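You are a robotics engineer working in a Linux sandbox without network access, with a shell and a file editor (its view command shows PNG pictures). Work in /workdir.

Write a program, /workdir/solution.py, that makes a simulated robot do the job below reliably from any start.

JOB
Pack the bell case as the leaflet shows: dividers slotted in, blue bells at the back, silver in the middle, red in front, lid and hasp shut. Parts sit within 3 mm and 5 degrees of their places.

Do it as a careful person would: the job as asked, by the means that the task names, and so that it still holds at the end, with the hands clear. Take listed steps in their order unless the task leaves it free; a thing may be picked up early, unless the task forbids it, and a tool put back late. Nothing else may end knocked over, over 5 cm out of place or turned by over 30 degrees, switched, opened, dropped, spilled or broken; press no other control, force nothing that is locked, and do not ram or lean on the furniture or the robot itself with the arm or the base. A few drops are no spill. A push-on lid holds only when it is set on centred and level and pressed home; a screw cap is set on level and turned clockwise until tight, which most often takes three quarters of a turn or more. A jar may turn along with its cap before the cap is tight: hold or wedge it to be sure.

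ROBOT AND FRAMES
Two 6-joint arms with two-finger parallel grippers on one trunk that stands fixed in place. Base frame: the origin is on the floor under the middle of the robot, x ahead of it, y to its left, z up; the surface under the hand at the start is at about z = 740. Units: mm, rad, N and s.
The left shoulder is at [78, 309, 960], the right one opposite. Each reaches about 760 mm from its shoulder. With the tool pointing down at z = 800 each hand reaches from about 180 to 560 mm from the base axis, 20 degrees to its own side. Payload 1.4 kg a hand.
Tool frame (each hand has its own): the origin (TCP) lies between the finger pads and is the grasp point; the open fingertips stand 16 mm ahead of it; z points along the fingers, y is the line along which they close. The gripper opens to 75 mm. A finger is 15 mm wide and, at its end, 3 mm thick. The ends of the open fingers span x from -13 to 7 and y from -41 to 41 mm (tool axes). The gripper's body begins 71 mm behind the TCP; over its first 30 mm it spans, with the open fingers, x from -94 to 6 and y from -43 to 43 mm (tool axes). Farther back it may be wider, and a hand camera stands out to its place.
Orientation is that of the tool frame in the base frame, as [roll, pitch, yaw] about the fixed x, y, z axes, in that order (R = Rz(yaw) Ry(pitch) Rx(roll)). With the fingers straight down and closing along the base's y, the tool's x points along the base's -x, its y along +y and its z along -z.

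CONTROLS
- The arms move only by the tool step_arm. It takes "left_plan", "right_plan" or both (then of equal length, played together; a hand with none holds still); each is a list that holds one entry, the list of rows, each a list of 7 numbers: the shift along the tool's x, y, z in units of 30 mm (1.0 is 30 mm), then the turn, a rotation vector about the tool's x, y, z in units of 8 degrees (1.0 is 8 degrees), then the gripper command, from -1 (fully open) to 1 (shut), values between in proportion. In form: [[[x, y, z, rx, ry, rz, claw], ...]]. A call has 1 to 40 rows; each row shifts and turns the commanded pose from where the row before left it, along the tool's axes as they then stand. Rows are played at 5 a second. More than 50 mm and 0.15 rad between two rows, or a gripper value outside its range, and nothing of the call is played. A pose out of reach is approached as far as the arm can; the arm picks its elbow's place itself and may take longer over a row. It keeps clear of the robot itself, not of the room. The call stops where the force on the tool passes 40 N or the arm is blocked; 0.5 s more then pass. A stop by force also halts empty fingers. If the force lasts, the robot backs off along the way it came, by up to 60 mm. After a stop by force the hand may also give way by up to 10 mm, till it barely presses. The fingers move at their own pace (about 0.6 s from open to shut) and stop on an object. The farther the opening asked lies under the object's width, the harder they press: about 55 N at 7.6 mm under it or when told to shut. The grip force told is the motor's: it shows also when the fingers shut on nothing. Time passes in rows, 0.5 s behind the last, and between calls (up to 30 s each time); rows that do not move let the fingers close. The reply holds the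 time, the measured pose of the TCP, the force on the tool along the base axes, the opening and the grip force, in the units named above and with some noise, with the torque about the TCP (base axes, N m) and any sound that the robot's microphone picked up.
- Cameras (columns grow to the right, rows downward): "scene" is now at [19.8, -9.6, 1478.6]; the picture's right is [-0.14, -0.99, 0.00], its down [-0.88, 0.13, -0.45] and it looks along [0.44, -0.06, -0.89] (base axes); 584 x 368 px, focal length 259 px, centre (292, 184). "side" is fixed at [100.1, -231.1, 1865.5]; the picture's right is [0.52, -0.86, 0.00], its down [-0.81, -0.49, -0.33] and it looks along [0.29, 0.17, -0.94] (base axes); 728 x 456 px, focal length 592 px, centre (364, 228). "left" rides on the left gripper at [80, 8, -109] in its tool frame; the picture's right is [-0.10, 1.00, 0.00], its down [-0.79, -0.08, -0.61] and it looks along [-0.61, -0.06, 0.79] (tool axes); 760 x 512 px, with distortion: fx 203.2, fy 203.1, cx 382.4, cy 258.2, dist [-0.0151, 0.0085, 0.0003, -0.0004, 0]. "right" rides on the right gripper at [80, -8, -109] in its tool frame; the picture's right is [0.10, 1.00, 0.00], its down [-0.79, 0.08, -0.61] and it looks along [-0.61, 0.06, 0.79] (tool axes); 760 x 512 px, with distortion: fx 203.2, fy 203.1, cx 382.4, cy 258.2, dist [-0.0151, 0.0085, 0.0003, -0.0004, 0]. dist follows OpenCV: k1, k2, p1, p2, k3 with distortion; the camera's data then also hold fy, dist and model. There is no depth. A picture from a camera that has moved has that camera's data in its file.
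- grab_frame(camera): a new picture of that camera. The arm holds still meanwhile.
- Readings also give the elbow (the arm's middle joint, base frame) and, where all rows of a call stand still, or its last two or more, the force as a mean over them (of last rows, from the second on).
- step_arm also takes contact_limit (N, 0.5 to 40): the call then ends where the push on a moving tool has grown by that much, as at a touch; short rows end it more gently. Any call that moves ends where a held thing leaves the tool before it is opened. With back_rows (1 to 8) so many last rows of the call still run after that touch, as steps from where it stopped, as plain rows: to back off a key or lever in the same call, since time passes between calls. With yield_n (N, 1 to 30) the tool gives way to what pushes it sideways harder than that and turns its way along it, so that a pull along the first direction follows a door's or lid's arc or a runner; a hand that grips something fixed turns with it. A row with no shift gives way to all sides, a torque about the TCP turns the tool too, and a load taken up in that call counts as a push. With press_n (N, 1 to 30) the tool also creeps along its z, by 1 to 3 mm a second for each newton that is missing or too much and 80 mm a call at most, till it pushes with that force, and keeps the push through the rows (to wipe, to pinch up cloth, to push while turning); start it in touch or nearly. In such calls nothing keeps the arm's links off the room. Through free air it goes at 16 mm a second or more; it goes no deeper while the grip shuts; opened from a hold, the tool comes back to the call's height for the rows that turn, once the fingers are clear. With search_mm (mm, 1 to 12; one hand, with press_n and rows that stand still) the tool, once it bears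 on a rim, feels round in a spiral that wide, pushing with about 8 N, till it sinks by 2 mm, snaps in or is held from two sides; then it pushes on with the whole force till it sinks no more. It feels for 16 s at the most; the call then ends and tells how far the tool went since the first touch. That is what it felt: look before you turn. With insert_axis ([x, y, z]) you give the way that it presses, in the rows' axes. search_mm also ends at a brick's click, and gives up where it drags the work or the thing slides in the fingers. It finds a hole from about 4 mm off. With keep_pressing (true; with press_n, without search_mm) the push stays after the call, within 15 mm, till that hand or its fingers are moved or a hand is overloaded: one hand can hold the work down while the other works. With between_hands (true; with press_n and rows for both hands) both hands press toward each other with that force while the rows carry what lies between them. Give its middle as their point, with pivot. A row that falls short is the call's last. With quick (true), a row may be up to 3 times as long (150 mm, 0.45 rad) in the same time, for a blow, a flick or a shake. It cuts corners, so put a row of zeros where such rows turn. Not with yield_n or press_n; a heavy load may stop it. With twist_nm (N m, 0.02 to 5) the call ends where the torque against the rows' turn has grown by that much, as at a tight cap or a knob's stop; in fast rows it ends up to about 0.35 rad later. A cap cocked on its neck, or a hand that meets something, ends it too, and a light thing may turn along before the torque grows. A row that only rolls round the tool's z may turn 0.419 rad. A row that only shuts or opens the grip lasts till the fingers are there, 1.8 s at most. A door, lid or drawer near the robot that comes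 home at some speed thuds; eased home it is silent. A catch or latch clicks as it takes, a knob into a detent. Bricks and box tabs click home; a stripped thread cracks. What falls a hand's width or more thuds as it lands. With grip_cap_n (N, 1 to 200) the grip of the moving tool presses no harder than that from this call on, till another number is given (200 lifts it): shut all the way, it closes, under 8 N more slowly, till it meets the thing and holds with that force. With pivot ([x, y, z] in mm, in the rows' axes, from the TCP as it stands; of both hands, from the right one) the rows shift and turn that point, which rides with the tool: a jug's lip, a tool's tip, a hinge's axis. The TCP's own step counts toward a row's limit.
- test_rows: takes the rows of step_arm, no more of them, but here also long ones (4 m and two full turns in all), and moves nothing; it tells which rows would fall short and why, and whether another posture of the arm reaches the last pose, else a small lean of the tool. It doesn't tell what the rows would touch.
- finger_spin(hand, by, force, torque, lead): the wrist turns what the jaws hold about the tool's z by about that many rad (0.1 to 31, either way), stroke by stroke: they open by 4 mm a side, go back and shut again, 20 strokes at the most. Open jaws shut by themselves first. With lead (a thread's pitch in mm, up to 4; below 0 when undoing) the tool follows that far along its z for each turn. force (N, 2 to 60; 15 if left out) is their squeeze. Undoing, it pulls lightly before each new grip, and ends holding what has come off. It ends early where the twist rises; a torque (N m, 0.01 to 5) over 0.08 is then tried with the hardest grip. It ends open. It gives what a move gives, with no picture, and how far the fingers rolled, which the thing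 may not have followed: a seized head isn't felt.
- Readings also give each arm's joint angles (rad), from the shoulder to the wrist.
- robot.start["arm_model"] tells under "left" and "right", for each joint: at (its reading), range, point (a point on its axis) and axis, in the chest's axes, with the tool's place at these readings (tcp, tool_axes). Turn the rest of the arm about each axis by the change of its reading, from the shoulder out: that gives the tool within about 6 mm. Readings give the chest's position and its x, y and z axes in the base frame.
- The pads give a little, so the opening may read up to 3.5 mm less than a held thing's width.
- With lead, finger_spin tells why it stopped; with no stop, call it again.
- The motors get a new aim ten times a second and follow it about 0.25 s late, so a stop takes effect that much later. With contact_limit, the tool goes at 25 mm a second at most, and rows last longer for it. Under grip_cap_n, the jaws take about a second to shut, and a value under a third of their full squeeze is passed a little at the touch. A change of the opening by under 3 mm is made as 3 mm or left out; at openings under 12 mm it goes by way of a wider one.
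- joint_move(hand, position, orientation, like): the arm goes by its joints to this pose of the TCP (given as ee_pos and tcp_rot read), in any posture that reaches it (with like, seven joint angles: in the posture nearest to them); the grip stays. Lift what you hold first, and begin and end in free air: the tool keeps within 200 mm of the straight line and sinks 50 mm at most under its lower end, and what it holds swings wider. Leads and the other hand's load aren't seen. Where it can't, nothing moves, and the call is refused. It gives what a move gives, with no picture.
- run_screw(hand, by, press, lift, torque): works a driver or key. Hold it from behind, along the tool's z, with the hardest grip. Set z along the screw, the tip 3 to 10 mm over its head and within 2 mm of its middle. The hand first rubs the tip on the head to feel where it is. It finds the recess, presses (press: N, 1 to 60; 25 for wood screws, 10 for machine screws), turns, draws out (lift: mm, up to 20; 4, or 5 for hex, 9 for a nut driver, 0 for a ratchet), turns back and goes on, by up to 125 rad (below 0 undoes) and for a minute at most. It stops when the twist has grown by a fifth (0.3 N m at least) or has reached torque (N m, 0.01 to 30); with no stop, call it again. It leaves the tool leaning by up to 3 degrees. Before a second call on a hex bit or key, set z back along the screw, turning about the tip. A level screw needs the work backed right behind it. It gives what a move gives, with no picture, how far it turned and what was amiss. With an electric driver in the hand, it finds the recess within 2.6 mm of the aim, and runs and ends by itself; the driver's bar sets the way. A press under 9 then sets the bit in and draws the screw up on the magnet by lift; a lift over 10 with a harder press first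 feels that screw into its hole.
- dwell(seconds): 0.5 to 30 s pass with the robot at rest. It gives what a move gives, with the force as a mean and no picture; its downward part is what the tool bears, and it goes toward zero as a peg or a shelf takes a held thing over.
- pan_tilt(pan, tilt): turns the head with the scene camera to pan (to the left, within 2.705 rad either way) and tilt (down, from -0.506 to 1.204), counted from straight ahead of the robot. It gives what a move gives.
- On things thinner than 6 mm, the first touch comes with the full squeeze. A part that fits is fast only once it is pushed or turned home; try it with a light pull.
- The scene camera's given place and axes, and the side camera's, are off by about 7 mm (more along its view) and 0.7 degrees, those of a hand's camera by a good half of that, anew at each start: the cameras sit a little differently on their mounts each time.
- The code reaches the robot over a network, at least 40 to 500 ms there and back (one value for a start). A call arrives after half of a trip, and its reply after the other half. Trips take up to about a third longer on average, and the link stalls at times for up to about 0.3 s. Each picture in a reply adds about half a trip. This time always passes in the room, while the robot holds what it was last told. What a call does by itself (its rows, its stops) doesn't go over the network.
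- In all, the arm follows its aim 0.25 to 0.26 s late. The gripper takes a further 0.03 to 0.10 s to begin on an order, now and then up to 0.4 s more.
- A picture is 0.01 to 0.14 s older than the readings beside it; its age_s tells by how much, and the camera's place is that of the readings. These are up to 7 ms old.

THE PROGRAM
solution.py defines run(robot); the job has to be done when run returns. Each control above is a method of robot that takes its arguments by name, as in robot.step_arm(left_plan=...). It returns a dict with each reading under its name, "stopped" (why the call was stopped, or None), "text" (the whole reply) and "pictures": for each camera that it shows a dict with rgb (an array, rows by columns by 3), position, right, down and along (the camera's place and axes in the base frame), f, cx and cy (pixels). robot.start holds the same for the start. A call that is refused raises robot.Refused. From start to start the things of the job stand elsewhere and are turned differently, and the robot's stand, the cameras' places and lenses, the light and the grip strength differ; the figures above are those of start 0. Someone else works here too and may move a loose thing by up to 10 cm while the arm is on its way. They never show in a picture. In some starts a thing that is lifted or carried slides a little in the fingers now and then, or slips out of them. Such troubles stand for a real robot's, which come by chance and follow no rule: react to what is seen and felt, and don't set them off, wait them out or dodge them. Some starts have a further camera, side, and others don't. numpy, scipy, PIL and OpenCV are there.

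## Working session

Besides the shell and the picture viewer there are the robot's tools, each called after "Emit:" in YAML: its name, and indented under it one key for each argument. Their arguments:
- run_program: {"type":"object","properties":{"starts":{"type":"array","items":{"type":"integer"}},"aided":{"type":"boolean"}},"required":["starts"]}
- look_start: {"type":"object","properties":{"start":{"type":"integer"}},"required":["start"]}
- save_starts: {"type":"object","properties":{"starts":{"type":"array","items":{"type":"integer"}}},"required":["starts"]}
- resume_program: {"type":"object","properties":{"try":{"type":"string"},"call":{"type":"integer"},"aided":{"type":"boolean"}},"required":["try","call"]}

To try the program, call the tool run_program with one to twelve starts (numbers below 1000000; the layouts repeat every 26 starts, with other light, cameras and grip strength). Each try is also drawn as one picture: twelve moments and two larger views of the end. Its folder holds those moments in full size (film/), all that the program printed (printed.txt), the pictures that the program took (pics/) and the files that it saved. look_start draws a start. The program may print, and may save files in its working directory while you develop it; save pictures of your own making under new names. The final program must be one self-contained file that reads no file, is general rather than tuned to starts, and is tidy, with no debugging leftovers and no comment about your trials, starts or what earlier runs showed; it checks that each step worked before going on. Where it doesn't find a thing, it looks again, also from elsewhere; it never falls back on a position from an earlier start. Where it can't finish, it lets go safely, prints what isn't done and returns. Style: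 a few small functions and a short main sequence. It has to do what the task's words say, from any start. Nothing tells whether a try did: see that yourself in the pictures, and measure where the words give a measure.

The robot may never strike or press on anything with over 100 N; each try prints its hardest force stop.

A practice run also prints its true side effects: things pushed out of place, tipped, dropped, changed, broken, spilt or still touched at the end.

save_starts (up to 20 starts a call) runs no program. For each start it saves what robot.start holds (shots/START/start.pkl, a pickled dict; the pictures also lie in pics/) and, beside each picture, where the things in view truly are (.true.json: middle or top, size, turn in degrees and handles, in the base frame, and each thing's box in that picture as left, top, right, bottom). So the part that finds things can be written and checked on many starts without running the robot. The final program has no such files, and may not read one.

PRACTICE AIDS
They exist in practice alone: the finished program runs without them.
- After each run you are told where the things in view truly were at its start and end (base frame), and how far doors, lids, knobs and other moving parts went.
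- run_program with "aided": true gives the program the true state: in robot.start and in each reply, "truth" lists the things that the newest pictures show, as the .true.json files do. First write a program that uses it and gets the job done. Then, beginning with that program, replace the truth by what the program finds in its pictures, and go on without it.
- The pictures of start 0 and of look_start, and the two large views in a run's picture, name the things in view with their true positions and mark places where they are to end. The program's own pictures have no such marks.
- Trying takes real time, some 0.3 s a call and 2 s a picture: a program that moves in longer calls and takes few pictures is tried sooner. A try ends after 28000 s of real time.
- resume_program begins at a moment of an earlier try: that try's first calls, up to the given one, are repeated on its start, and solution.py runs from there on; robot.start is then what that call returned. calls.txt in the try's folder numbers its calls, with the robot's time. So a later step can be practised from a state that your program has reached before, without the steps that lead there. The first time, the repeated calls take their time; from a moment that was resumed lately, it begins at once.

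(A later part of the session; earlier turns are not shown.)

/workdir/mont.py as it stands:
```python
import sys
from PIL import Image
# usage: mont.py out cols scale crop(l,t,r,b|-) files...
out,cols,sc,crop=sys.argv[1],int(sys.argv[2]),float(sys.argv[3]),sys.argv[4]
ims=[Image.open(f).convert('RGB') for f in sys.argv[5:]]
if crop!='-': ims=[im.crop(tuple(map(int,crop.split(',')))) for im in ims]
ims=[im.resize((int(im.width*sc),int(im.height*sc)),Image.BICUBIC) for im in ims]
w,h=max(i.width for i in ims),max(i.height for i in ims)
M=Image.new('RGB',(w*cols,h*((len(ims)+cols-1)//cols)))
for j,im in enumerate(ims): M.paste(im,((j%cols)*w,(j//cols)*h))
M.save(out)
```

View /workdir/v/a.png

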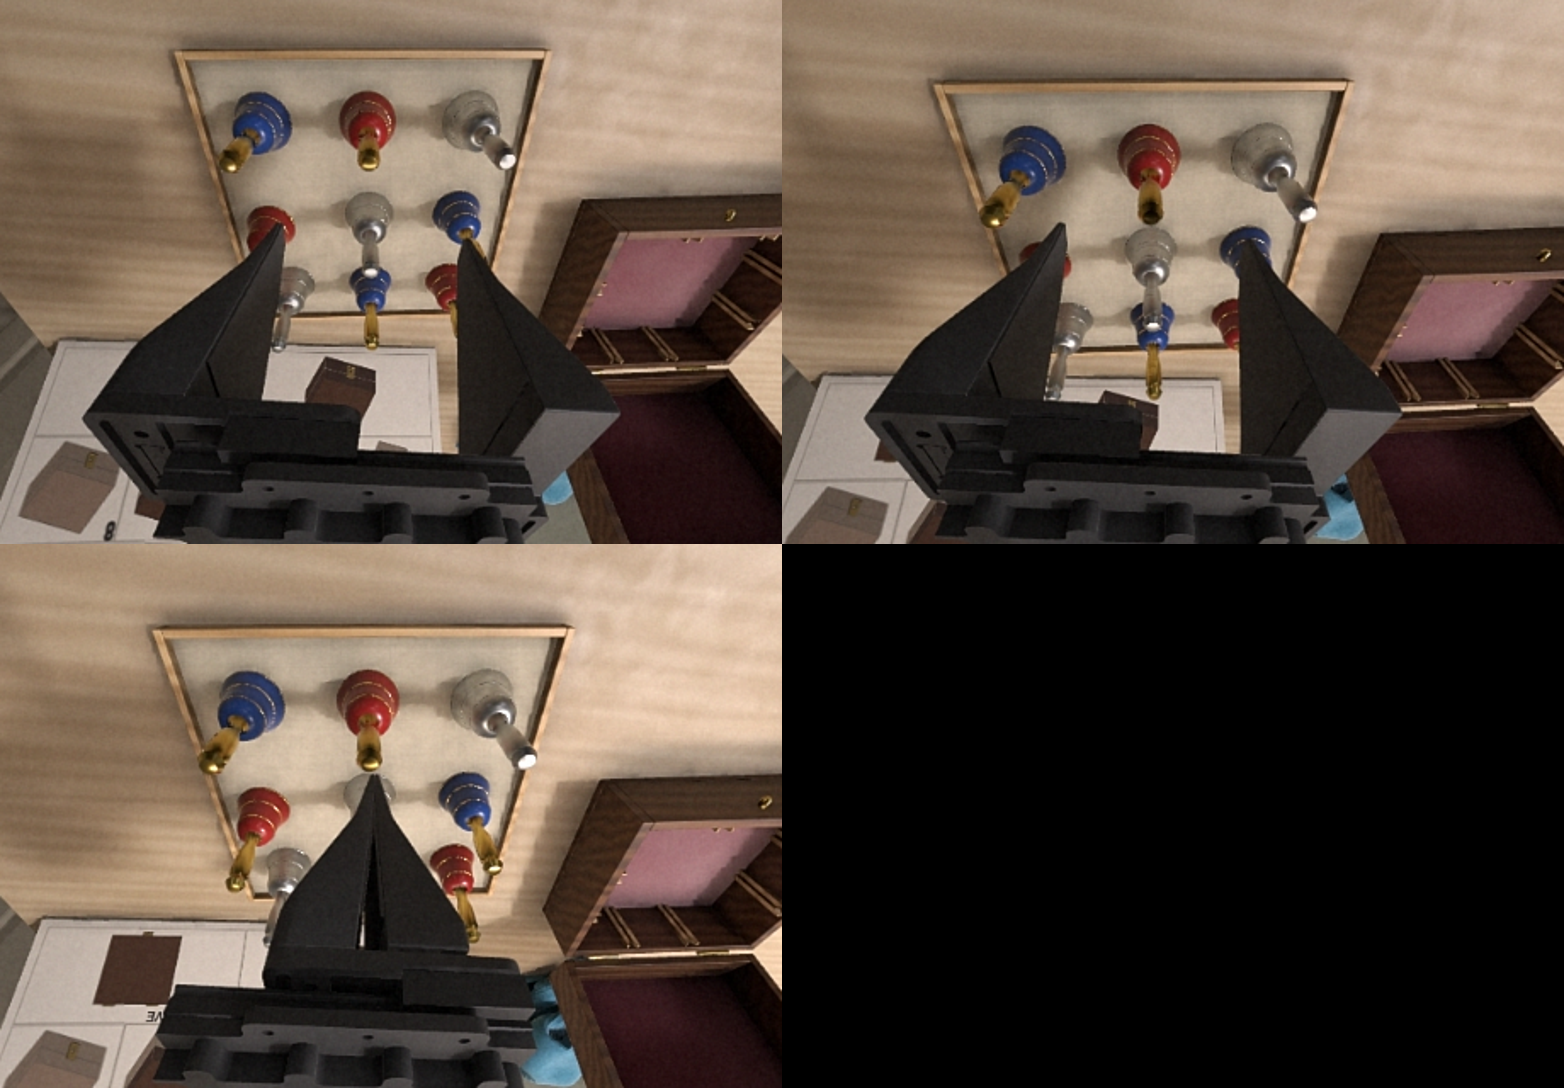

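View /workdir/v/c.png

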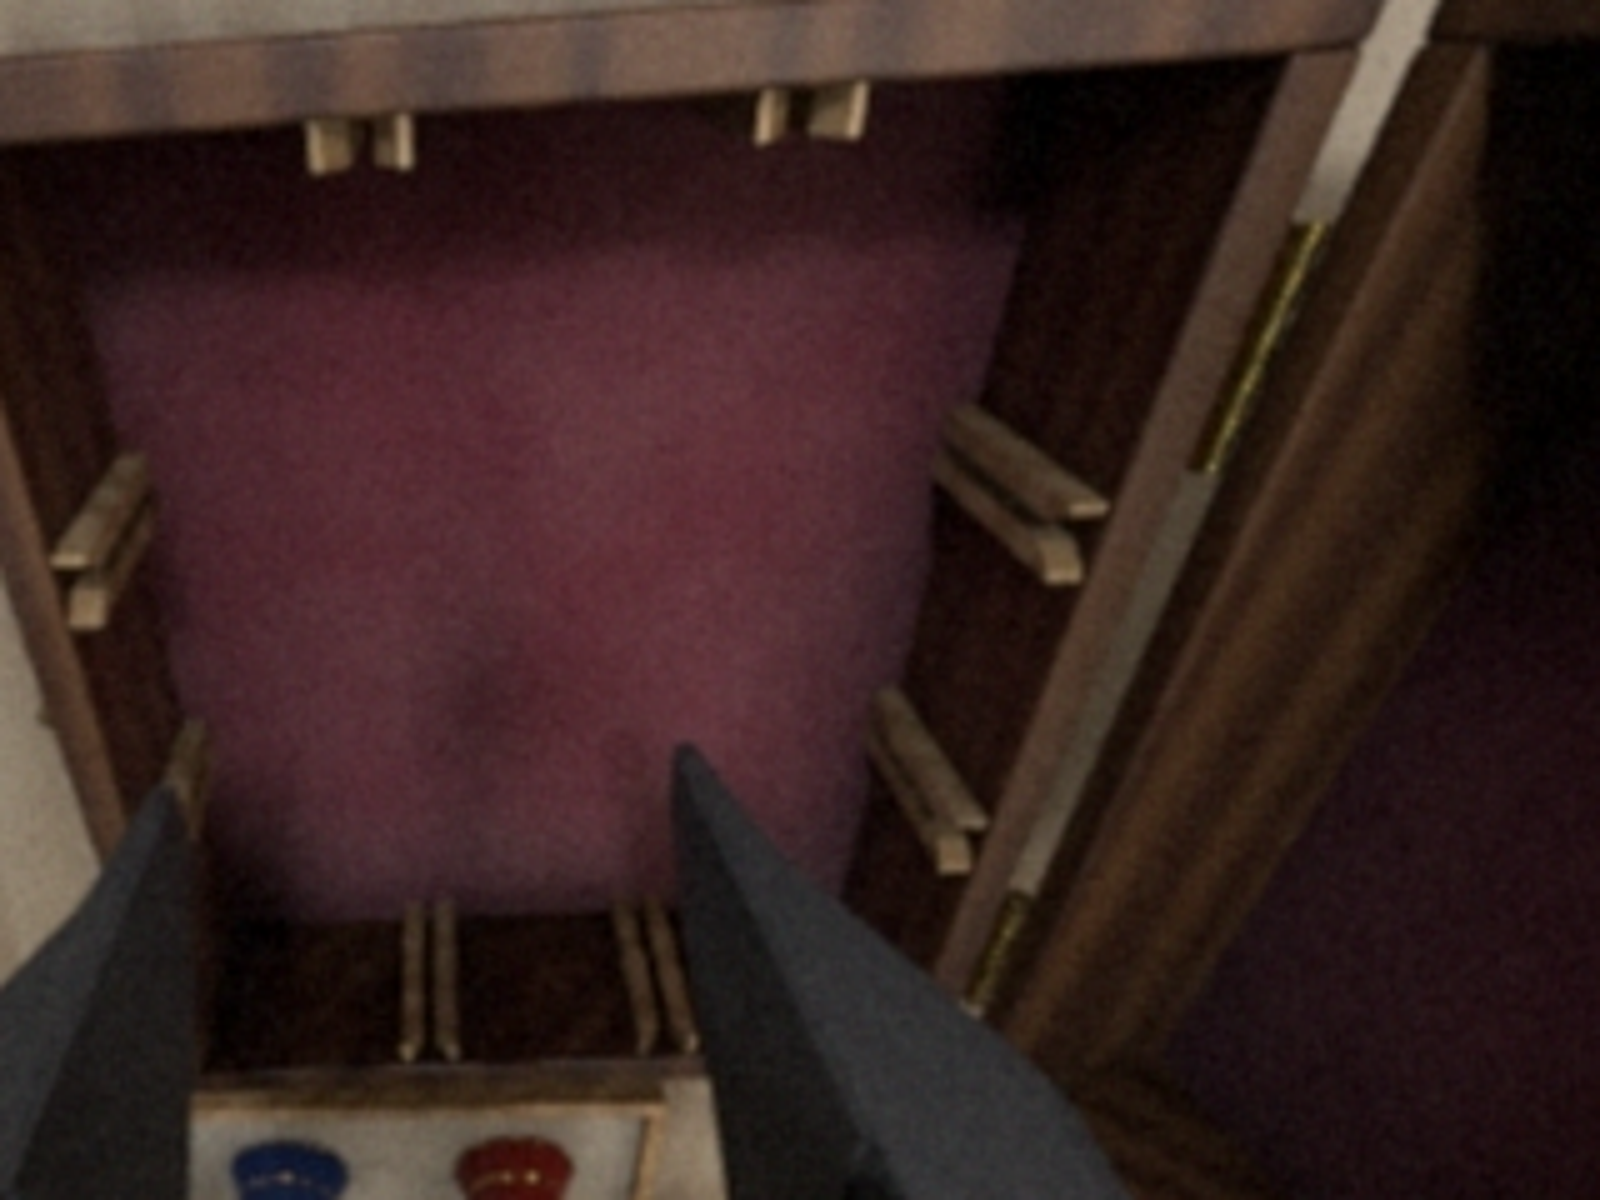

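```bash
cd /workdir
cat > kin0.py <<'EOF'
import numpy as np, pickle
from scipy.spatial.transform import Rotation as Rot
np.set_printoptions(precision=2,suppress=True,linewidth=150)
def load(i): return pickle.load(open(f'shots/{i}/start.pkl','rb'))
def fk(m,q):
    R=np.eye(3); t=np.zeros(3); pts=[]
    for j in range(7):
        a=np.array(m['axis'][j]); p=np.array(m['point'][j])
        pts.append(R@p+t+[0,0,960])
        if j==2: continue
        Q=Rot.from_rotvec(a/np.linalg.norm(a)*(q[j]-m['at'][j])).as_matrix()
        t=t+R@(p-Q@p); R=R@Q
    return R@np.array(m['tcp'])+t+[0,0,960], R@np.array(m['tool_axes']).T, np.array(pts)
if __name__=='__main__':
    s=load(0); m=s['arm_model']['left']
    for q,p in [([-0.099, 0.421, 0.0, 1.628, 1.096, 1.573, -0.291],[387.3, 345.4, 901.7]),([0.654, 0.874, 0.0, 1.168, 1.105, 1.571, -0.846],[427.6,59.9,831.3])]:
        print(fk(m,q)[0]-p)
    for i in (0,5,9):
      for h in ('left','right'):
        m=load(i)['arm_model'][h]
        p,R,pts=fk(m,[0,0,0,np.pi/2,np.pi/2,np.pi/2,0]); print(h,p,R.ravel()); print(pts.ravel())
EOF
python3 kin0.py
```

```text
[-0.19  0.1  -0.33]
[-0.34  0.09  0.29]
left [ 280.97  299.95 1043.71] [-1.  0. -0.  0.  1. -0.  0.  0. -1.]
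[  60.    300.    919.1    80.04  299.98  960.     80.04  299.98  960.     79.99  300.02 1223.95  325.02  299.92 1283.94  364.53  299.97 1210.02
  325.02  299.94 1174.64]
right [ 281.03 -300.06 1043.75] [-1. -0.  0. -0.  1.  0. -0.  0. -1.]
[  60.   -300.    919.1    79.99 -299.97  960.     79.99 -299.97  960.     79.98 -300.04 1224.03  324.95 -300.03 1284.07  364.42 -300.01 1210.04
  324.94 -300.03 1174.76]
left [ 280.95  300.03 1043.66] [-1.  0. -0.  0.  1. -0.  0. -0. -1.]
[  60.    300.    919.1    80.04  299.96  960.     80.04  299.96  960.     80.02  300.03 1223.97  324.95  299.92 1284.02  364.5   300.01 1210.01
  324.97  300.01 1174.7 ]
right [ 280.97 -300.02 1043.73] [-1.  0.  0. -0.  1. -0.  0. -0. -1.]
[  60.   -300.    919.1    80.01 -299.99  960.     80.01 -299.99  960.     80.01 -299.96 1223.97  324.99 -299.95 1283.98  364.5  -300.01 1209.99
  325.05 -300.02 1174.68]
left [ 281.    300.03 1043.75] [-1. -0.  0. -0.  1.  0. -0.  0. -1.]
[  60.    300.    919.1    80.02  299.93  960.     80.02  299.93  960.     80.05  299.96 1224.01  324.99  299.95 1284.05  364.52  299.98 1210.05
  325.01  299.96 1174.75]
right [ 281.01 -299.96 1043.64] [-1. -0.  0. -0.  1.  0.  0.  0. -1.]
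[  60.   -300.    919.1    80.04 -300.    960.     80.04 -300.    960.     80.01 -299.97 1224.03  325.05 -299.94 1284.    364.52 -300.03 1209.97
  325.04 -299.96 1174.7 ]
```

```bash
cd /workdir; cat > kin1.py <<'EOF'
import numpy as np
from kin0 import *
LO=np.array([-2.583,-1.536,0.035,-1.536,0.035,-2.059]); HI=np.array([3.019,2.059,3.054,1.536,3.107,2.059])
def ik(side,p,R):
    # side +1 left, -1 right
    w=p-44*R[:,0]-166.3*R[:,2]-[60,300*side,960]
    yaw=np.arctan2(w[1],w[0]); B=Rot.from_euler('z',-yaw).as_matrix(); Rl=B@R; w=B@w
    z=Rl[:,2]; pitch=np.arctan2(-z[0],-z[2]); roll=np.arcsin(z[1])
    M=(Rot.from_euler('y',pitch)*Rot.from_euler('x',roll)).as_matrix().T@Rl
    spin=np.arctan2(-M[1,0],-M[0,0])
    u=w[0]-20+74*np.sin(pitch); v=w[2]+74*np.cos(pitch)
    L1,L2=264,np.hypot(245,60); d=np.hypot(u,v)
    c=(d*d-L1*L1-L2*L2)/(2*L1*L2)
    if abs(c)>1: return None
    bend=np.arccos(c); q1=np.arctan2(u,v)-np.arctan2(L2*np.sin(bend),L1+L2*c)
    e=bend-np.arctan2(245,60)
    return np.array([-side*yaw,q1,e+np.pi/2,pitch-q1-e+np.pi/2,np.pi/2+side*roll,side*spin])
def down(yaw=0,tilt=0):
    return (Rot.from_euler('z',yaw,degrees=True)*Rot.from_euler('y',-tilt,degrees=True)).as_matrix()@np.diag([-1.,1,-1])
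if __name__=='__main__':
    s=load(0)
    for h,sd in (('left',1),('right',-1)):
        R=down(30,20); p=np.array([400,100*sd,820.]); q=ik(sd,p,R); pp,RR,_=fk(s['arm_model'][h],np.insert(q,2,0)); print(q,pp-p,np.abs(RR-R).max())
    for z in (790,820,900,960):
      for hd in (0,45,90):
        out=[]
        for tilt in (0,10,20,30,40,50,70,90):
            ok=[r for r in range(100,800,2) if (q:=ik(1,np.array([60+r,300,z]),down(hd,tilt))) is not None and (q>LO+.03).all() and (q<HI-.03).all() and q[2]>.6]
            out.append((tilt,ok[0],ok[-1]) if ok else None)
        print(z,hd,out)
EOF
python3 kin1.py
```

```text
[0.57 0.53 1.79 0.66 1.88 1.06] [-0.09 -0.04 -0.  ] 0.00014386155436342405
[0.53 0.47 1.9  0.42 1.57 0.01] [ 0.11 -0.03  0.09] 8.096604386775841e-05
790 0 [(0, 100, 478), (10, 100, 520), (20, 122, 562), (30, 174, 606), (40, 224, 646), (50, 268, 682), (70, 386, 736), (90, 574, 752)]
790 45 [(0, 100, 490), (10, 100, 520), (20, 104, 550), (30, 130, 580), (40, 150, 608), (50, 108, 636), (70, 172, 680), (90, 508, 690)]
790 90 [(0, 100, 520), (10, 100, 522), (20, 100, 520), (30, 106, 516), (40, 194, 510), (50, 314, 498), None, None]
820 0 [(0, 100, 472), (10, 100, 514), (20, 100, 558), (30, 124, 600), (40, 200, 642), (50, 256, 680), (70, 340, 738), (90, 558, 758)]
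820 45 [(0, 100, 484), (10, 100, 514), (20, 100, 546), (30, 100, 576), (40, 100, 604), (50, 108, 632), (70, 172, 680), (90, 492, 698)]
820 90 [(0, 100, 516), (10, 100, 516), (20, 100, 514), (30, 106, 512), (40, 194, 504), (50, 314, 494), None, None]
900 0 [(0, 100, 450), (10, 100, 490), (20, 100, 534), (30, 100, 580), (40, 100, 624), (50, 140, 666), (70, 300, 734), (90, 476, 766)]
900 45 [(0, 100, 462), (10, 100, 492), (20, 100, 522), (30, 100, 554), (40, 100, 584), (50, 108, 616), (70, 172, 674), (90, 404, 706)]
900 90 [(0, 100, 492), (10, 100, 492), (20, 100, 488), (30, 106, 482), (40, 194, 468), (50, 314, 440), None, None]
960 0 [(0, 100, 400), (10, 100, 462), (20, 100, 508), (30, 100, 554), (40, 100, 602), (50, 100, 646), (70, 196, 722), (90, 342, 766)]
960 45 [(0, 100, 412), (10, 100, 460), (20, 100, 494), (30, 100, 526), (40, 108, 560), (50, 128, 594), (70, 172, 662), (90, 252, 704)]
960 90 [(0, 100, 442), (10, 100, 440), (20, 112, 434), (30, 140, 422), (40, 194, 394), None, None, None]
```

```bash
cd /workdir; cat > dev.py <<'EOF'
"""Development only: logs every call of the robot with its reply into log.pkl."""
import pickle, numpy as np
class Logged:
    def __init__(s, robot):
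        s._r = robot; s.start = robot.start; s.Refused = robot.Refused; s._f = open('log.pkl', 'wb'); s.n = 0
        s._put('start', {}, robot.start)
    def _put(s, name, kw, r):
        pickle.dump((name, kw, r), s._f); s._f.flush()
    def __getattr__(s, name):
        fn = getattr(s._r, name)
        def call(**kw):
            r = fn(**kw); s.n += 1; s._put(name, kw, r); return r
        return call
def read(path):
    out = []
    with open(path + '/log.pkl', 'rb') as f:
        while True:
            try: out.append(pickle.load(f))
            except EOFError: return out
def shots(path):
    """[(call number, camera, picture, last readings)]"""
    out = []; last = None
    for i, (name, kw, r) in enumerate(read(path)):
        if 'left_ee_pos' in r: last = r
        if name == 'grab_frame':
            for c, p in r['pictures'].items(): out.append((i, c, p, last))
    return out
EOF
cat > solution.py <<'EOF'
import sys; sys.path.insert(0,'/workdir')
import numpy as np, dev
from kin1 import *
def pose(r, h):
    return np.array(r[h+'_ee_pos'], float), Rot.from_euler('xyz', r[h+'_tcp_rot']).as_matrix()
def rows(p0, R0, p1, R1, g, step=30, turn=7):
    rv = Rot.from_matrix(R0.T @ R1).as_rotvec()
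    n = int(max(1, np.ceil(np.linalg.norm(p1-p0)/step), np.ceil(np.degrees(np.linalg.norm(rv))/turn)))
    out = []
    for i in range(n):
        R = R0 @ Rot.from_rotvec(rv*i/n).as_matrix()
        out.append([*(R.T @ (p1-p0)/n/30), *(np.degrees(rv)/n/8), g])
    return [[float(x) for x in r] for r in out]
def run(robot):
    robot = dev.Logged(robot)
    r = robot.start
    cmd = {h: pose(r, h) for h in ('left', 'right')}
    def go(h, p, R, g=-1, pic=True):
        p = np.array(p, float)
        q = ik(1 if h=='left' else -1, p, R)
        if q is None or (q<LO).any() or (q>HI).any(): print('skip', h, p, q); return
        pl = rows(*cmd[h], p, R, g) + [[0,0,0,0,0,0,g]]*2
        r = robot.step_arm(**{h+'_plan': [pl]})
        cmd[h] = (p, R)
        if r['stopped']: print(r['stopped'])
        if pic: robot.grab_frame(camera=h)
    L,Rr='left','right'
    # rack
    for p,y,t in [([388,345,900],-11,0),([388,345,830],-11,0),([340,355,810],-11,25),([440,335,850],-11,-10),([388,345,830],-100,0),([400,345,810],-100,20),([388,345,900],-60,10),([388,345,830],60,0),([388,345,830],79,20)]:
        go(L,p,down(y,t),0)
    go(L,[388,345,900],down(0),pic=False)
    go(L,[400,160,900],down(-20),pic=False)
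    for p,y,t in [([400,59,900],4,0),([400,59,830],4,0),([430,59,830],4,20),([400,59,830],-40,10),([420,70,860],-86,0),([420,60,820],-86,0),([420,60,820],-86,20),([420,60,820],-86,-15),([400,59,850],-40,30),([400,59,850],30,0),([400,59,850],60,0),([340,59,900],0,0),([340,59,830],0,20),([300,150,900],-30,20),([250,100,850],0,20)]:
        go(L,p,down(y,t),0.6)
    # same pose from several sides
    for d in ([20,0,0],[-20,0,0],[0,20,0],[0,-20,0],[0,0,20],[0,0,-20]):
        go(L,np.array([410,59,845])+d,down(0,10),0.6,False); go(L,[410,59,845],down(0,10),0.6)
    for y,t in ((10,10),(-10,10),(0,20),(0,0)):
        go(L,[410,59,845],down(y,t),0.6,False); go(L,[410,59,845],down(0,10),0.6)
    go(L,[330,200,900],down(0),0.6,False)
    go(L,[300,400,950],down(0),pic=False)
    go(Rr,[330,-230,920],down(0),pic=False)
    go(Rr,[350,-50,900],down(30,10),0.6)
    for p,y,t in [([380,40,900],4,20),([400,59,830],4,20),([430,59,830],30,25),([400,59,830],60,20),([410,50,850],94,10),([410,50,820],94,10),([410,50,820],94,25),([400,59,850],40,35),([380,30,850],-20,10),([340,30,900],0,10),([340,59,830],0,20),([300,-50,900],30,20),([250,50,850],0,20)]:
        go(Rr,p,down(y,t),0.6)
    # one hand seen by the other
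    go(Rr,[270,-70,860],down(90,40),-1,False)
    go(L,[280,130,880],down(0,0),-1,False); robot.grab_frame(camera='right')
    go(L,[280,130,880],down(0,0),1,False); robot.grab_frame(camera='right')
    go(L,[280,130,880],down(-90,0),1,False); robot.grab_frame(camera='right')
    go(L,[280,130,880],down(-90,0),-1,False); robot.grab_frame(camera='right')
EOF
```

```text
(no output)
```

Emit:
run_program:
  starts: [0]

```text
start 0: the program ran to its end; ended at 137 s after 120 calls; force stops 0; side effects: none; picture: runs/004_start0/film.png
truly, at the start (base frame, mm): bell case middle [443.0, 59.0, 768.0], turned -86.0 degrees; long divider middle [447.0, 333.0, 767.0], turned -101.0 degrees; short divider middle [368.0, 349.0, 767.0], turned -101.0 degrees; long divider middle [407.0, 341.0, 767.0], turned -101.0 degrees; short divider middle [329.0, 357.0, 767.0], turned -101.0 degrees; blue souvenir bell middle [463.0, -222.0, 788.0], turned 93.0 degrees; blue souvenir bell middle [317.0, -305.0, 788.0], turned 93.0 degrees; blue souvenir bell middle [383.0, -151.0, 788.0], turned 93.0 degrees; silver souvenir bell middle [309.0, -156.0, 788.0], turned 93.0 degrees; silver souvenir bell middle [467.0, -297.0, 788.0], turned 93.0 degrees; silver souvenir bell middle [388.0, -226.0, 788.0], turned 93.0 degrees; red souvenir bell middle [403.0, -311.0, 788.0], turned -112.0 degrees; red souvenir bell middle [458.0, -147.0, 788.0], turned 93.0 degrees; red souvenir bell middle [313.0, -231.0, 788.0], turned 93.0 degrees; divider tray middle [388.0, 345.0, 753.0], turned -101.0 degrees; souvenir bell tray middle [388.0, -226.0, 747.0], turned -87.0 degrees
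truly, at the end (base frame, mm): bell case middle [443.0, 59.0, 768.0], turned -86.0 degrees; long divider middle [447.0, 333.0, 767.0], turned -101.0 degrees; short divider middle [368.0, 349.0, 767.0], turned -101.0 degrees; long divider middle [407.0, 341.0, 767.0], turned -101.0 degrees; short divider middle [329.0, 357.0, 767.0], turned -101.0 degrees; blue souvenir bell middle [463.0, -222.0, 788.0], turned 93.0 degrees; blue souvenir bell middle [317.0, -305.0, 788.0], turned 93.0 degrees; blue souvenir bell middle [383.0, -151.0, 788.0], turned 93.0 degrees; silver souvenir bell middle [309.0, -156.0, 788.0], turned 93.0 degrees; silver souvenir bell middle [467.0, -297.0, 788.0], turned 93.0 degrees; silver souvenir bell middle [388.0, -226.0, 788.0], turned 93.0 degrees; red souvenir bell middle [403.0, -311.0, 788.0], turned -112.0 degrees; red souvenir bell middle [458.0, -147.0, 788.0], turned 93.0 degrees; red souvenir bell middle [313.0, -231.0, 788.0], turned 93.0 degrees; souvenir bell tray middle [388.0, -226.0, 747.0], turned -87.0 degrees; divider tray middle [388.0, 345.0, 753.0], turned -101.0 degrees
truly, parts that move: bell case lid turns from 0 (shut) to 100 (open) degrees: 100 at the start, 100 to 100 on the way, 100 at the end; brass hasp turns from 0 (shut) to 100 (open) degrees: 80 at the start, 80 to 80 on the way, 80 at the end
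```

```bash
cd /workdir; cat runs/004_start0/printed.txt; ls runs/004_start0/pics/*.png | wc -l; P=runs/004_start0/pics; L=$(ls $P/*_right.png | tail -4); python3 mont.py v/a.png 2 2.2 220,200,560,450 $L
```

```text
56
```

View /workdir/v/a.png

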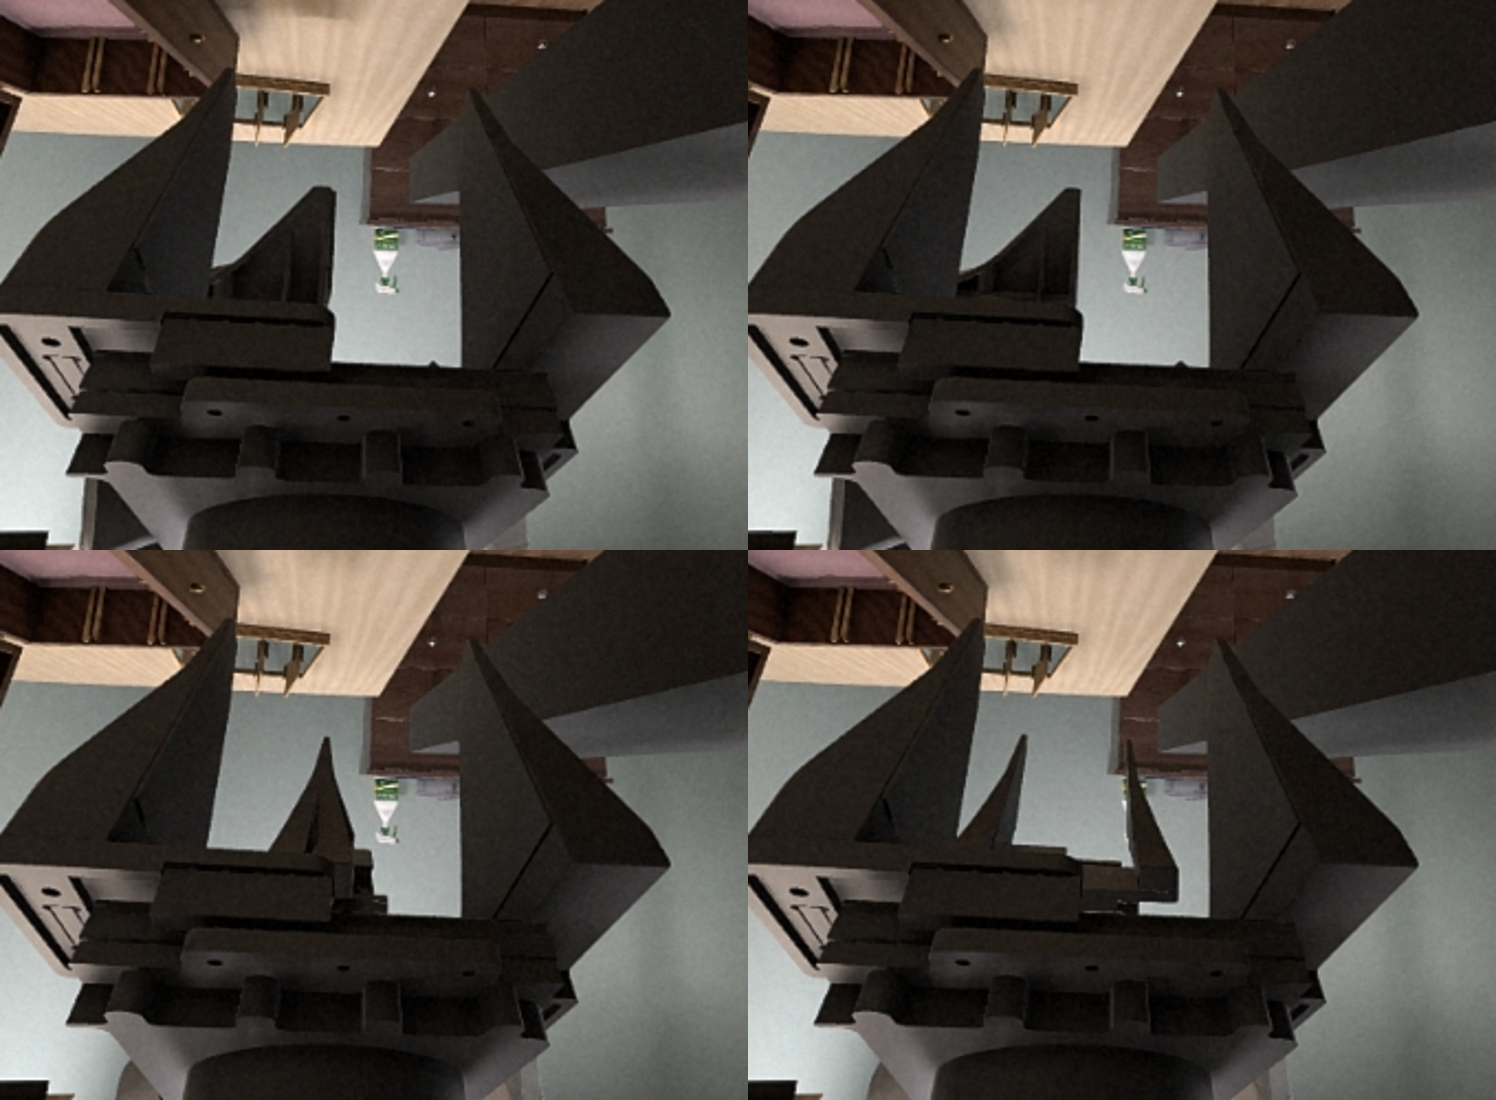

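```bash
cd /workdir; cat > ba.py <<'EOF'
"""dev: edge based bundle adjustment to measure geometry"""
import numpy as np, cv2
from scipy.spatial.transform import Rotation as Rot
from scipy.ndimage import map_coordinates
np.set_printoptions(precision=2,suppress=True,linewidth=170)
def frame(p=(0,0,0),R=np.eye(3)):
    T=np.eye(4); T[:3,:3]=R; T[:3,3]=p; return T
def twist(x): return frame(x[:3],Rot.from_rotvec(np.radians(x[3:6])).as_matrix())
def untwist(T): return np.r_[T[:3,3],np.degrees(Rot.from_matrix(T[:3,:3]).as_rotvec())]
inv=np.linalg.inv
def ap(T,P): return np.asarray(P)@T[:3,:3].T+T[:3,3]
def flat(x,y,yaw,z=740): return twist([x,y,z,0,0,yaw])
def toolpose(r,h): return frame(r[h+'_ee_pos'],Rot.from_euler('xyz',r[h+'_tcp_rot']).as_matrix())
class View:
    def __init__(s,p):
        s.rgb=np.asarray(p['rgb']); s.f=np.array([p['f'],p.get('fy',p['f'])]); s.c=np.array([p['cx'],p['cy']])-0.5; s.k=p.get('dist',np.zeros(5))
        s.T=frame(p['position'],Rot.from_matrix(np.array([p['right'],p['down'],p['along']]).T).as_matrix())
        s.g=cv2.GaussianBlur(s.rgb.astype(np.float32),(0,0),0.6)
        s.lum=s.g.mean(2)
    def px(s,P):
        u=P[...,:2]/np.maximum(P[...,2:],1); r=np.minimum((u*u).sum(-1,keepdims=True),6); k1,k2,p1,p2,k3=s.k
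        x,y=u[...,:1],u[...,1:]
        return (u*(1+k1*r+k2*r*r)+np.concatenate([2*p1*x*y+p2*(r+2*x*x),p1*(r+2*y*y)+2*p2*x*y],-1))*s.f+s.c
    def ray(s,uv):
        K=np.array([[s.f[0],0,s.c[0]],[0,s.f[1],s.c[1]],[0,0,1]])
        u=cv2.undistortPoints(np.array(uv,float).reshape(-1,1,2),K,np.array(s.k,float))[:,0]
        return np.c_[u,np.ones(len(u))]
def look(img,uv): return map_coordinates(img,[uv[...,1],uv[...,0]],order=1,mode='nearest')
def hidden(eye,P,boxes):
    h=np.zeros(len(P),bool)
    for T,lo,hi in boxes:
        I=inv(T); e=ap(I,eye); d=ap(I,P)-e; d[np.abs(d)<1e-9]=1e-9
        a=(np.array(lo)+.15-e)/d; b=(np.array(hi)-.15-e)/d
        t0=np.minimum(a,b).max(1); t1=np.maximum(a,b).min(1)
        h|=(t0<t1)&(t0<1)&(t1>0)
    return h
def hand_mask(v,M,gap):
    m=np.zeros(v.lum.shape,np.uint8); I=inv(M); g=gap/2
    parts=[[(x,s*(g+y),z) for x,y,z in [(9,-3,19),(9,6,19),(-13,-3,19),(-13,6,19),(10,-3,-55),(10,27,-52),(-70,-3,-50),(-70,27,-50),(10,-3,-75),(10,27,-75)]] for s in (1,-1)]
    parts.append([(x,y,z) for x in (10,-94) for y in (-46,46) for z in (-56,-140)])
    for P in parts: cv2.fillConvexPoly(m,cv2.convexHull(v.px(ap(I,np.array(P,float))).astype(np.int32)),1)
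    return m
def samples(segs,step=6):
    """segs: list of (a,b,bright_dir,tag) -> idx,t"""
    I=[];Tt=[]
    for i,s in enumerate(segs):
        n=max(1,int(np.linalg.norm(np.subtract(s[1],s[0]))/step)); I+= [i]*n; Tt+=list((np.arange(n)+.5)/n)
    return np.array(I),np.array(Tt)
def pts(segs,I,t):
    A=np.array([s[0] for s in segs],float)[I]; B=np.array([s[1] for s in segs],float)[I]
    D=(B-A)/np.linalg.norm(B-A,axis=1)[:,None]
    return A+(B-A)*t[:,None],D,np.array([s[2] for s in segs],float)[I]
def normals(v,C,P,D,Bd):
    uv=v.px(ap(C,P)); tg=v.px(ap(C,P+D*.5))-uv; tg/=np.linalg.norm(tg,axis=1)[:,None]+1e-9
    n=tg[:,::-1]*[1,-1]; sg=np.sign(((v.px(ap(C,P+Bd*.5))-uv)*n).sum(1))
    return uv,n*np.where(sg==0,1,sg)[:,None],tg,sg!=0
def search(v,uv,n,tg,pol,R,img=None):
    img=v.lum if img is None else img
    d=np.arange(-R-1,R+1.01,.5)
    pr=np.mean([look(img,uv[:,None]+d[:,None]*n[:,None]+k*tg[:,None]) for k in (-1.5,0,1.5)],0)
    g=(pr[:,2:]-pr[:,:-2]); d=d[1:-1]; g=np.where(pol[:,None],g,np.abs(g))
    pk=(g[:,1:-1]>=g[:,:-2])&(g[:,1:-1]>g[:,2:])
    k=(pk*g[:,1:-1]*np.exp(-(d[1:-1]/R)**2)).argmax(1)+1; i=np.arange(len(k))
    a,b,c=g[i,k-1],g[i,k],g[i,k+1]
    off=d[k]+.5*np.clip(.5*(a-c)/np.minimum(a-2*b+c,-1e-6),-1,1)
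    return off,np.where(pk[i,k-1],b,0)
def overlay(v,uv,crop=None,sc=3,col=(0,255,0),im=None,gain=1):
    if im is None: im=cv2.resize(np.clip(255*(v.rgb/255.)**(1/gain),0,255).astype(np.uint8),None,fx=sc,fy=sc,interpolation=cv2.INTER_CUBIC)
    for p in uv:
        if np.abs(p).max()<2000: cv2.circle(im,tuple(np.round(((p+.5)*sc-.5)*8).astype(int)),8,col,-1,cv2.LINE_AA,3)
    return im if crop is None else im[crop[1]*sc:crop[3]*sc,crop[0]*sc:crop[2]*sc]
def save(name,ims,cols=2):
    h=max(i.shape[0] for i in ims); w=max(i.shape[1] for i in ims); M=np.zeros((h*((len(ims)+cols-1)//cols),w*cols,3),np.uint8)
    for j,i in enumerate(ims): M[j//cols*h:j//cols*h+i.shape[0],j%cols*w:j%cols*w+i.shape[1]]=i
    cv2.imwrite(name,M[...,::-1])
def coarse(v,C,P,D,Bd,rng=7):
    uv,n,tg,pol=normals(v,C,P,D,Bd); L=np.log(cv2.GaussianBlur(v.lum,(0,0),2)+15)
    gx,gy=cv2.Sobel(L,-1,1,0)/8,cv2.Sobel(L,-1,0,1)/8
    a=np.arange(-rng,rng+.1,.7); G=np.stack(np.meshgrid(a,a,np.arange(-rng,rng+.1,1.4)),-1).reshape(-1,3)
    Q=np.einsum('kij,nj->kni',Rot.from_rotvec(np.radians(G)).as_matrix(),ap(C,P)); u=v.px(Q)
    s=np.clip(look(gx,u)*n[:,0]+look(gy,u)*n[:,1],-.08,.08).sum(1)
    return twist(np.r_[0,0,0,G[s.argmax()]])@C
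class Obs: pass
def bundle(obs,model,g,free,radii,step=6,verbose=True):
    """obs: objects with v, C (object->camera), mask. model(g)->(segs,boxes)"""
    segs,_=model(g); I,t=samples(segs,step); g=dict(g)
    for R in radii:
        segs,boxes=model(g); P,D,Bd=pts(segs,I,t); n_=len(free)
        dP=[pts(model({**g,k:g[k]+.01})[0],I,t)[0] for k in free]
        N=6*len(obs)+n_; H=np.zeros((N,N)); b=np.zeros(N); allr=[]
        for j,o in enumerate(obs):
            uv,n,tg,pol=normals(o.v,o.C,P,D,Bd)
            ok=~hidden(inv(o.C)[:3,3],P,boxes)&(look(o.mask,uv)==0)&(uv>3).all(1)&(uv<np.array(o.mask.shape[::-1])-4).all(1)
            off,st=search(o.v,uv,n,tg,pol,R); ok&=st>2.5
            J=np.array([((o.v.px(ap(twist(e*.01)@o.C,P))-uv)*n).sum(1)/.01 for e in np.eye(6)]+[((o.v.px(ap(o.C,q))-uv)*n).sum(1)/.01 for q in dP]).T
            w=ok*np.minimum(st/10,1)/(1+(off/(R*.25))**2)
            ix=np.r_[6*j:6*j+6,N-n_:N]; H[np.ix_(ix,ix)]+=J.T@(J*w[:,None]); b[ix]+=J.T@(w*off)
            o.ok,o.off,o.uv,o.n,o.I=ok,off,uv,n,I; allr+=list(off[ok])
        H+=np.eye(N)*.02; x=np.linalg.solve(H,b)
        for j,o in enumerate(obs): o.C=twist(x[6*j:6*j+6])@o.C
        for k,d in zip(free,x[N-n_:]): g[k]+=d
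    if verbose:
        sd=np.sqrt(np.diag(inv(H)))[N-n_:]*.3
        print('med',np.median(np.abs(allr)).round(3),len(allr),{k:(round(float(g[k]),2),round(float(s),2)) for k,s in zip(free,sd)})
    return g
EOF
cat > g_case.py <<'EOF'
from ba import *
import dev,pickle
E=np.eye(4)
def model(g):
    a,b,h,ai,bi,fz=g['a'],g['b'],g['h'],g['ai'],g['bi'],g['fz']; S=[];B=[]
    for s in (1,-1):
        S+=[((-a,s*b,h),(a,s*b,h),(0,s,0),'oy'),((-ai,s*bi,h),(ai,s*bi,h),(0,s,0),'iy'),((s*ai,-bi,h),(s*ai,bi,h),(s,0,0),'ix')]
        S+=[((-ai,s*bi,fz),(ai,s*bi,fz),(0,-s,0),'fy'),((s*ai,-bi,fz),(s*ai,bi,fz),(-s,0,0),'fx')]
        S+=[((-a,s*b,0),(a,s*b,0),(0,s,0),'by')]
        B+=[(E,(-a,min(s*b,s*bi),0),(a,max(s*b,s*bi),h)),(E,(min(s*a,s*ai),-b,0),(max(s*a,s*ai),b,h))]
    S+=[((-a,-b,h),(-a,b,h),(0,0,0),'ofront'),((-a,-b,0),(-a,b,0),(-1,0,0),'bfront')]
    return S,B+[(E,(-a,-b,0),(a,b,fz))]
g=dict(a=85.5,b=94.5,h=56,ai=77.5,bi=86.5,fz=8)
if __name__=='__main__':
    W=flat(443,59,4)@frame((4,0,0)); obs=[]
    for i,c,p,r in dev.shots('runs/004_start0')[9:-4]:
        o=Obs(); o.v=View(p); o.i=i; o.h=c; o.r=r; o.tool=toolpose(r,c); o.M=inv(o.tool)@o.v.T; o.mask=hand_mask(o.v,o.M,r[c+'_finger_gap'])
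        o.C=inv(o.v.T)@W; S,B=model(g); I,t=samples(S); P,D,Bd=pts(S,I,t)
        ok=~hidden(inv(o.C)[:3,3],P,B)&(look(o.mask,o.v.px(ap(o.C,P)))==0)
        o.C=coarse(o.v,o.C,P[ok],D[ok],Bd[ok]); obs.append(o)
    g=bundle(obs,model,g,[],[10,10,8,8,6,6,4,4,3,3])
    g=bundle(obs,model,g,['a','h','ai','bi','fz'],[3,3,2,2,2,2,2])
    for o in obs: print(o.i,o.h,np.median(np.abs(o.off[o.ok])).round(2),o.ok.sum(),untwist(inv(o.tool)@W@inv(o.C)@inv(o.M)))
    pickle.dump((obs,g),open('v/case_obs.pkl','wb'))
    save('v/a.png',[overlay(o.v,o.uv[o.ok],(200,70,600,370),2,gain=1.4) for o in (obs[1],obs[5],obs[27],obs[30])])
EOF
python3 g_case.py
```

```text
med 0.303 6885 {}
med 0.167 6523 {'a': (85.18, 0.03), 'h': (55.48, 0.06), 'ai': (77.9, 0.03), 'bi': (86.86, 0.01), 'fz': (7.77, 0.06)}
22 left 0.15 177 [-7.85 -1.25 -3.26  2.02 -0.04 -2.26]
24 left 0.12 147 [-3.71 -1.06 -3.8   1.97  0.07 -2.18]
26 left 0.12 154 [ 2.33 -1.08 -1.23  1.43  0.44 -2.08]
28 left 0.24 150 [ 1.59  6.91  0.1   2.31  2.62 -2.69]
30 left 0.52 145 [-3.3  -2.67  0.05  0.7   0.98 -3.79]
32 left 0.88 145 [ 2.83 -4.34  0.11  0.01  0.86 -2.27]
34 left 0.55 144 [-1.51 -3.27  0.22  1.36  0.32 -1.81]
36 left 0.2 149 [10.21 -3.77  2.26  0.73 -2.23 -2.57]
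38 left 0.41 163 [ 1.85  6.63 -2.02  3.66  1.29 -2.5 ]
40 left 0.23 165 [ 6.43  2.86  2.4   1.84  1.17 -1.91]
42 left 0.46 184 [ 7.31  0.66 -1.01  2.88  3.39 -2.  ]
44 left 0.27 145 [-8.2   3.4   0.52  3.23 -2.49 -1.64]
46 left 0.12 152 [12.09 -1.27 -5.18  1.69  0.73 -2.29]
48 left 0.28 129 [-14.17 -11.45 -49.87   1.17  -0.84  -1.83]
50 left 0.17 69 [ 5.85 15.86  4.49  6.95  1.36  0.82]
53 left 0.12 162 [-5.2  -0.06 -0.79  1.58  0.29 -2.22]
56 left 0.12 167 [-4.97 -1.23 -1.26  1.79  0.12 -2.  ]
59 left 0.14 166 [-5.4   0.17 -1.23  1.8   0.1  -2.22]
62 left 0.12 158 [-4.65 -0.93 -1.28  1.69  0.27 -2.05]
65 left 0.13 168 [-4.73 -0.8  -1.26  1.81  0.15 -2.1 ]
68 left 0.12 158 [-5.67 -0.8  -1.06  1.67  0.26 -2.11]
71 left 0.14 168 [-5.34 -0.18 -0.99  1.88  0.14 -2.16]
74 left 0.13 167 [-5.05 -1.04 -1.57  1.62  0.19 -2.07]
77 left 0.12 169 [-5.06 -1.29 -1.28  1.65  0.18 -2.01]
80 left 0.12 161 [-5.32  0.41 -0.99  1.81  0.13 -2.25]
85 right 0.07 166 [ 5.48  1.6   3.79 -0.62  0.55  2.56]
87 right 0.11 259 [ 5.38 -1.36  6.13 -0.02  1.13  2.25]
89 right 0.1 228 [ 5.9  -1.86  6.24 -0.16  1.19  2.08]
91 right 0.15 215 [ 8.14 -0.1   5.28 -0.44  0.77  1.84]
93 right 0.43 212 [8.73 0.54 7.35 0.81 2.61 2.09]
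95 right 0.19 215 [ 7.69  4.29  7.02 -0.61 -0.28  2.74]
97 right 0.21 196 [ 8.28  3.95  6.81 -0.7  -0.24  2.77]
99 right 0.24 202 [ 7.59  5.49  4.02 -0.68 -0.25  2.39]
101 right 0.13 226 [ 8.9  -0.98  3.81 -0.34  0.79  1.84]
103 right 0.11 213 [ 3.26 -2.02  6.03  0.04  1.22  2.33]
105 right 0.09 201 [ 3.59 -1.12  6.57 -0.02  1.16  2.6 ]
107 right 0.09 163 [ 3.94 -2.99  6.88  0.23  1.32  2.26]
109 right 0.79 118 [ 15.39  12.89 -16.6    4.44 -13.     1.7 ]
111 right 0.06 47 [ 5.32 -4.25  7.01  0.26  1.43  1.85]
```

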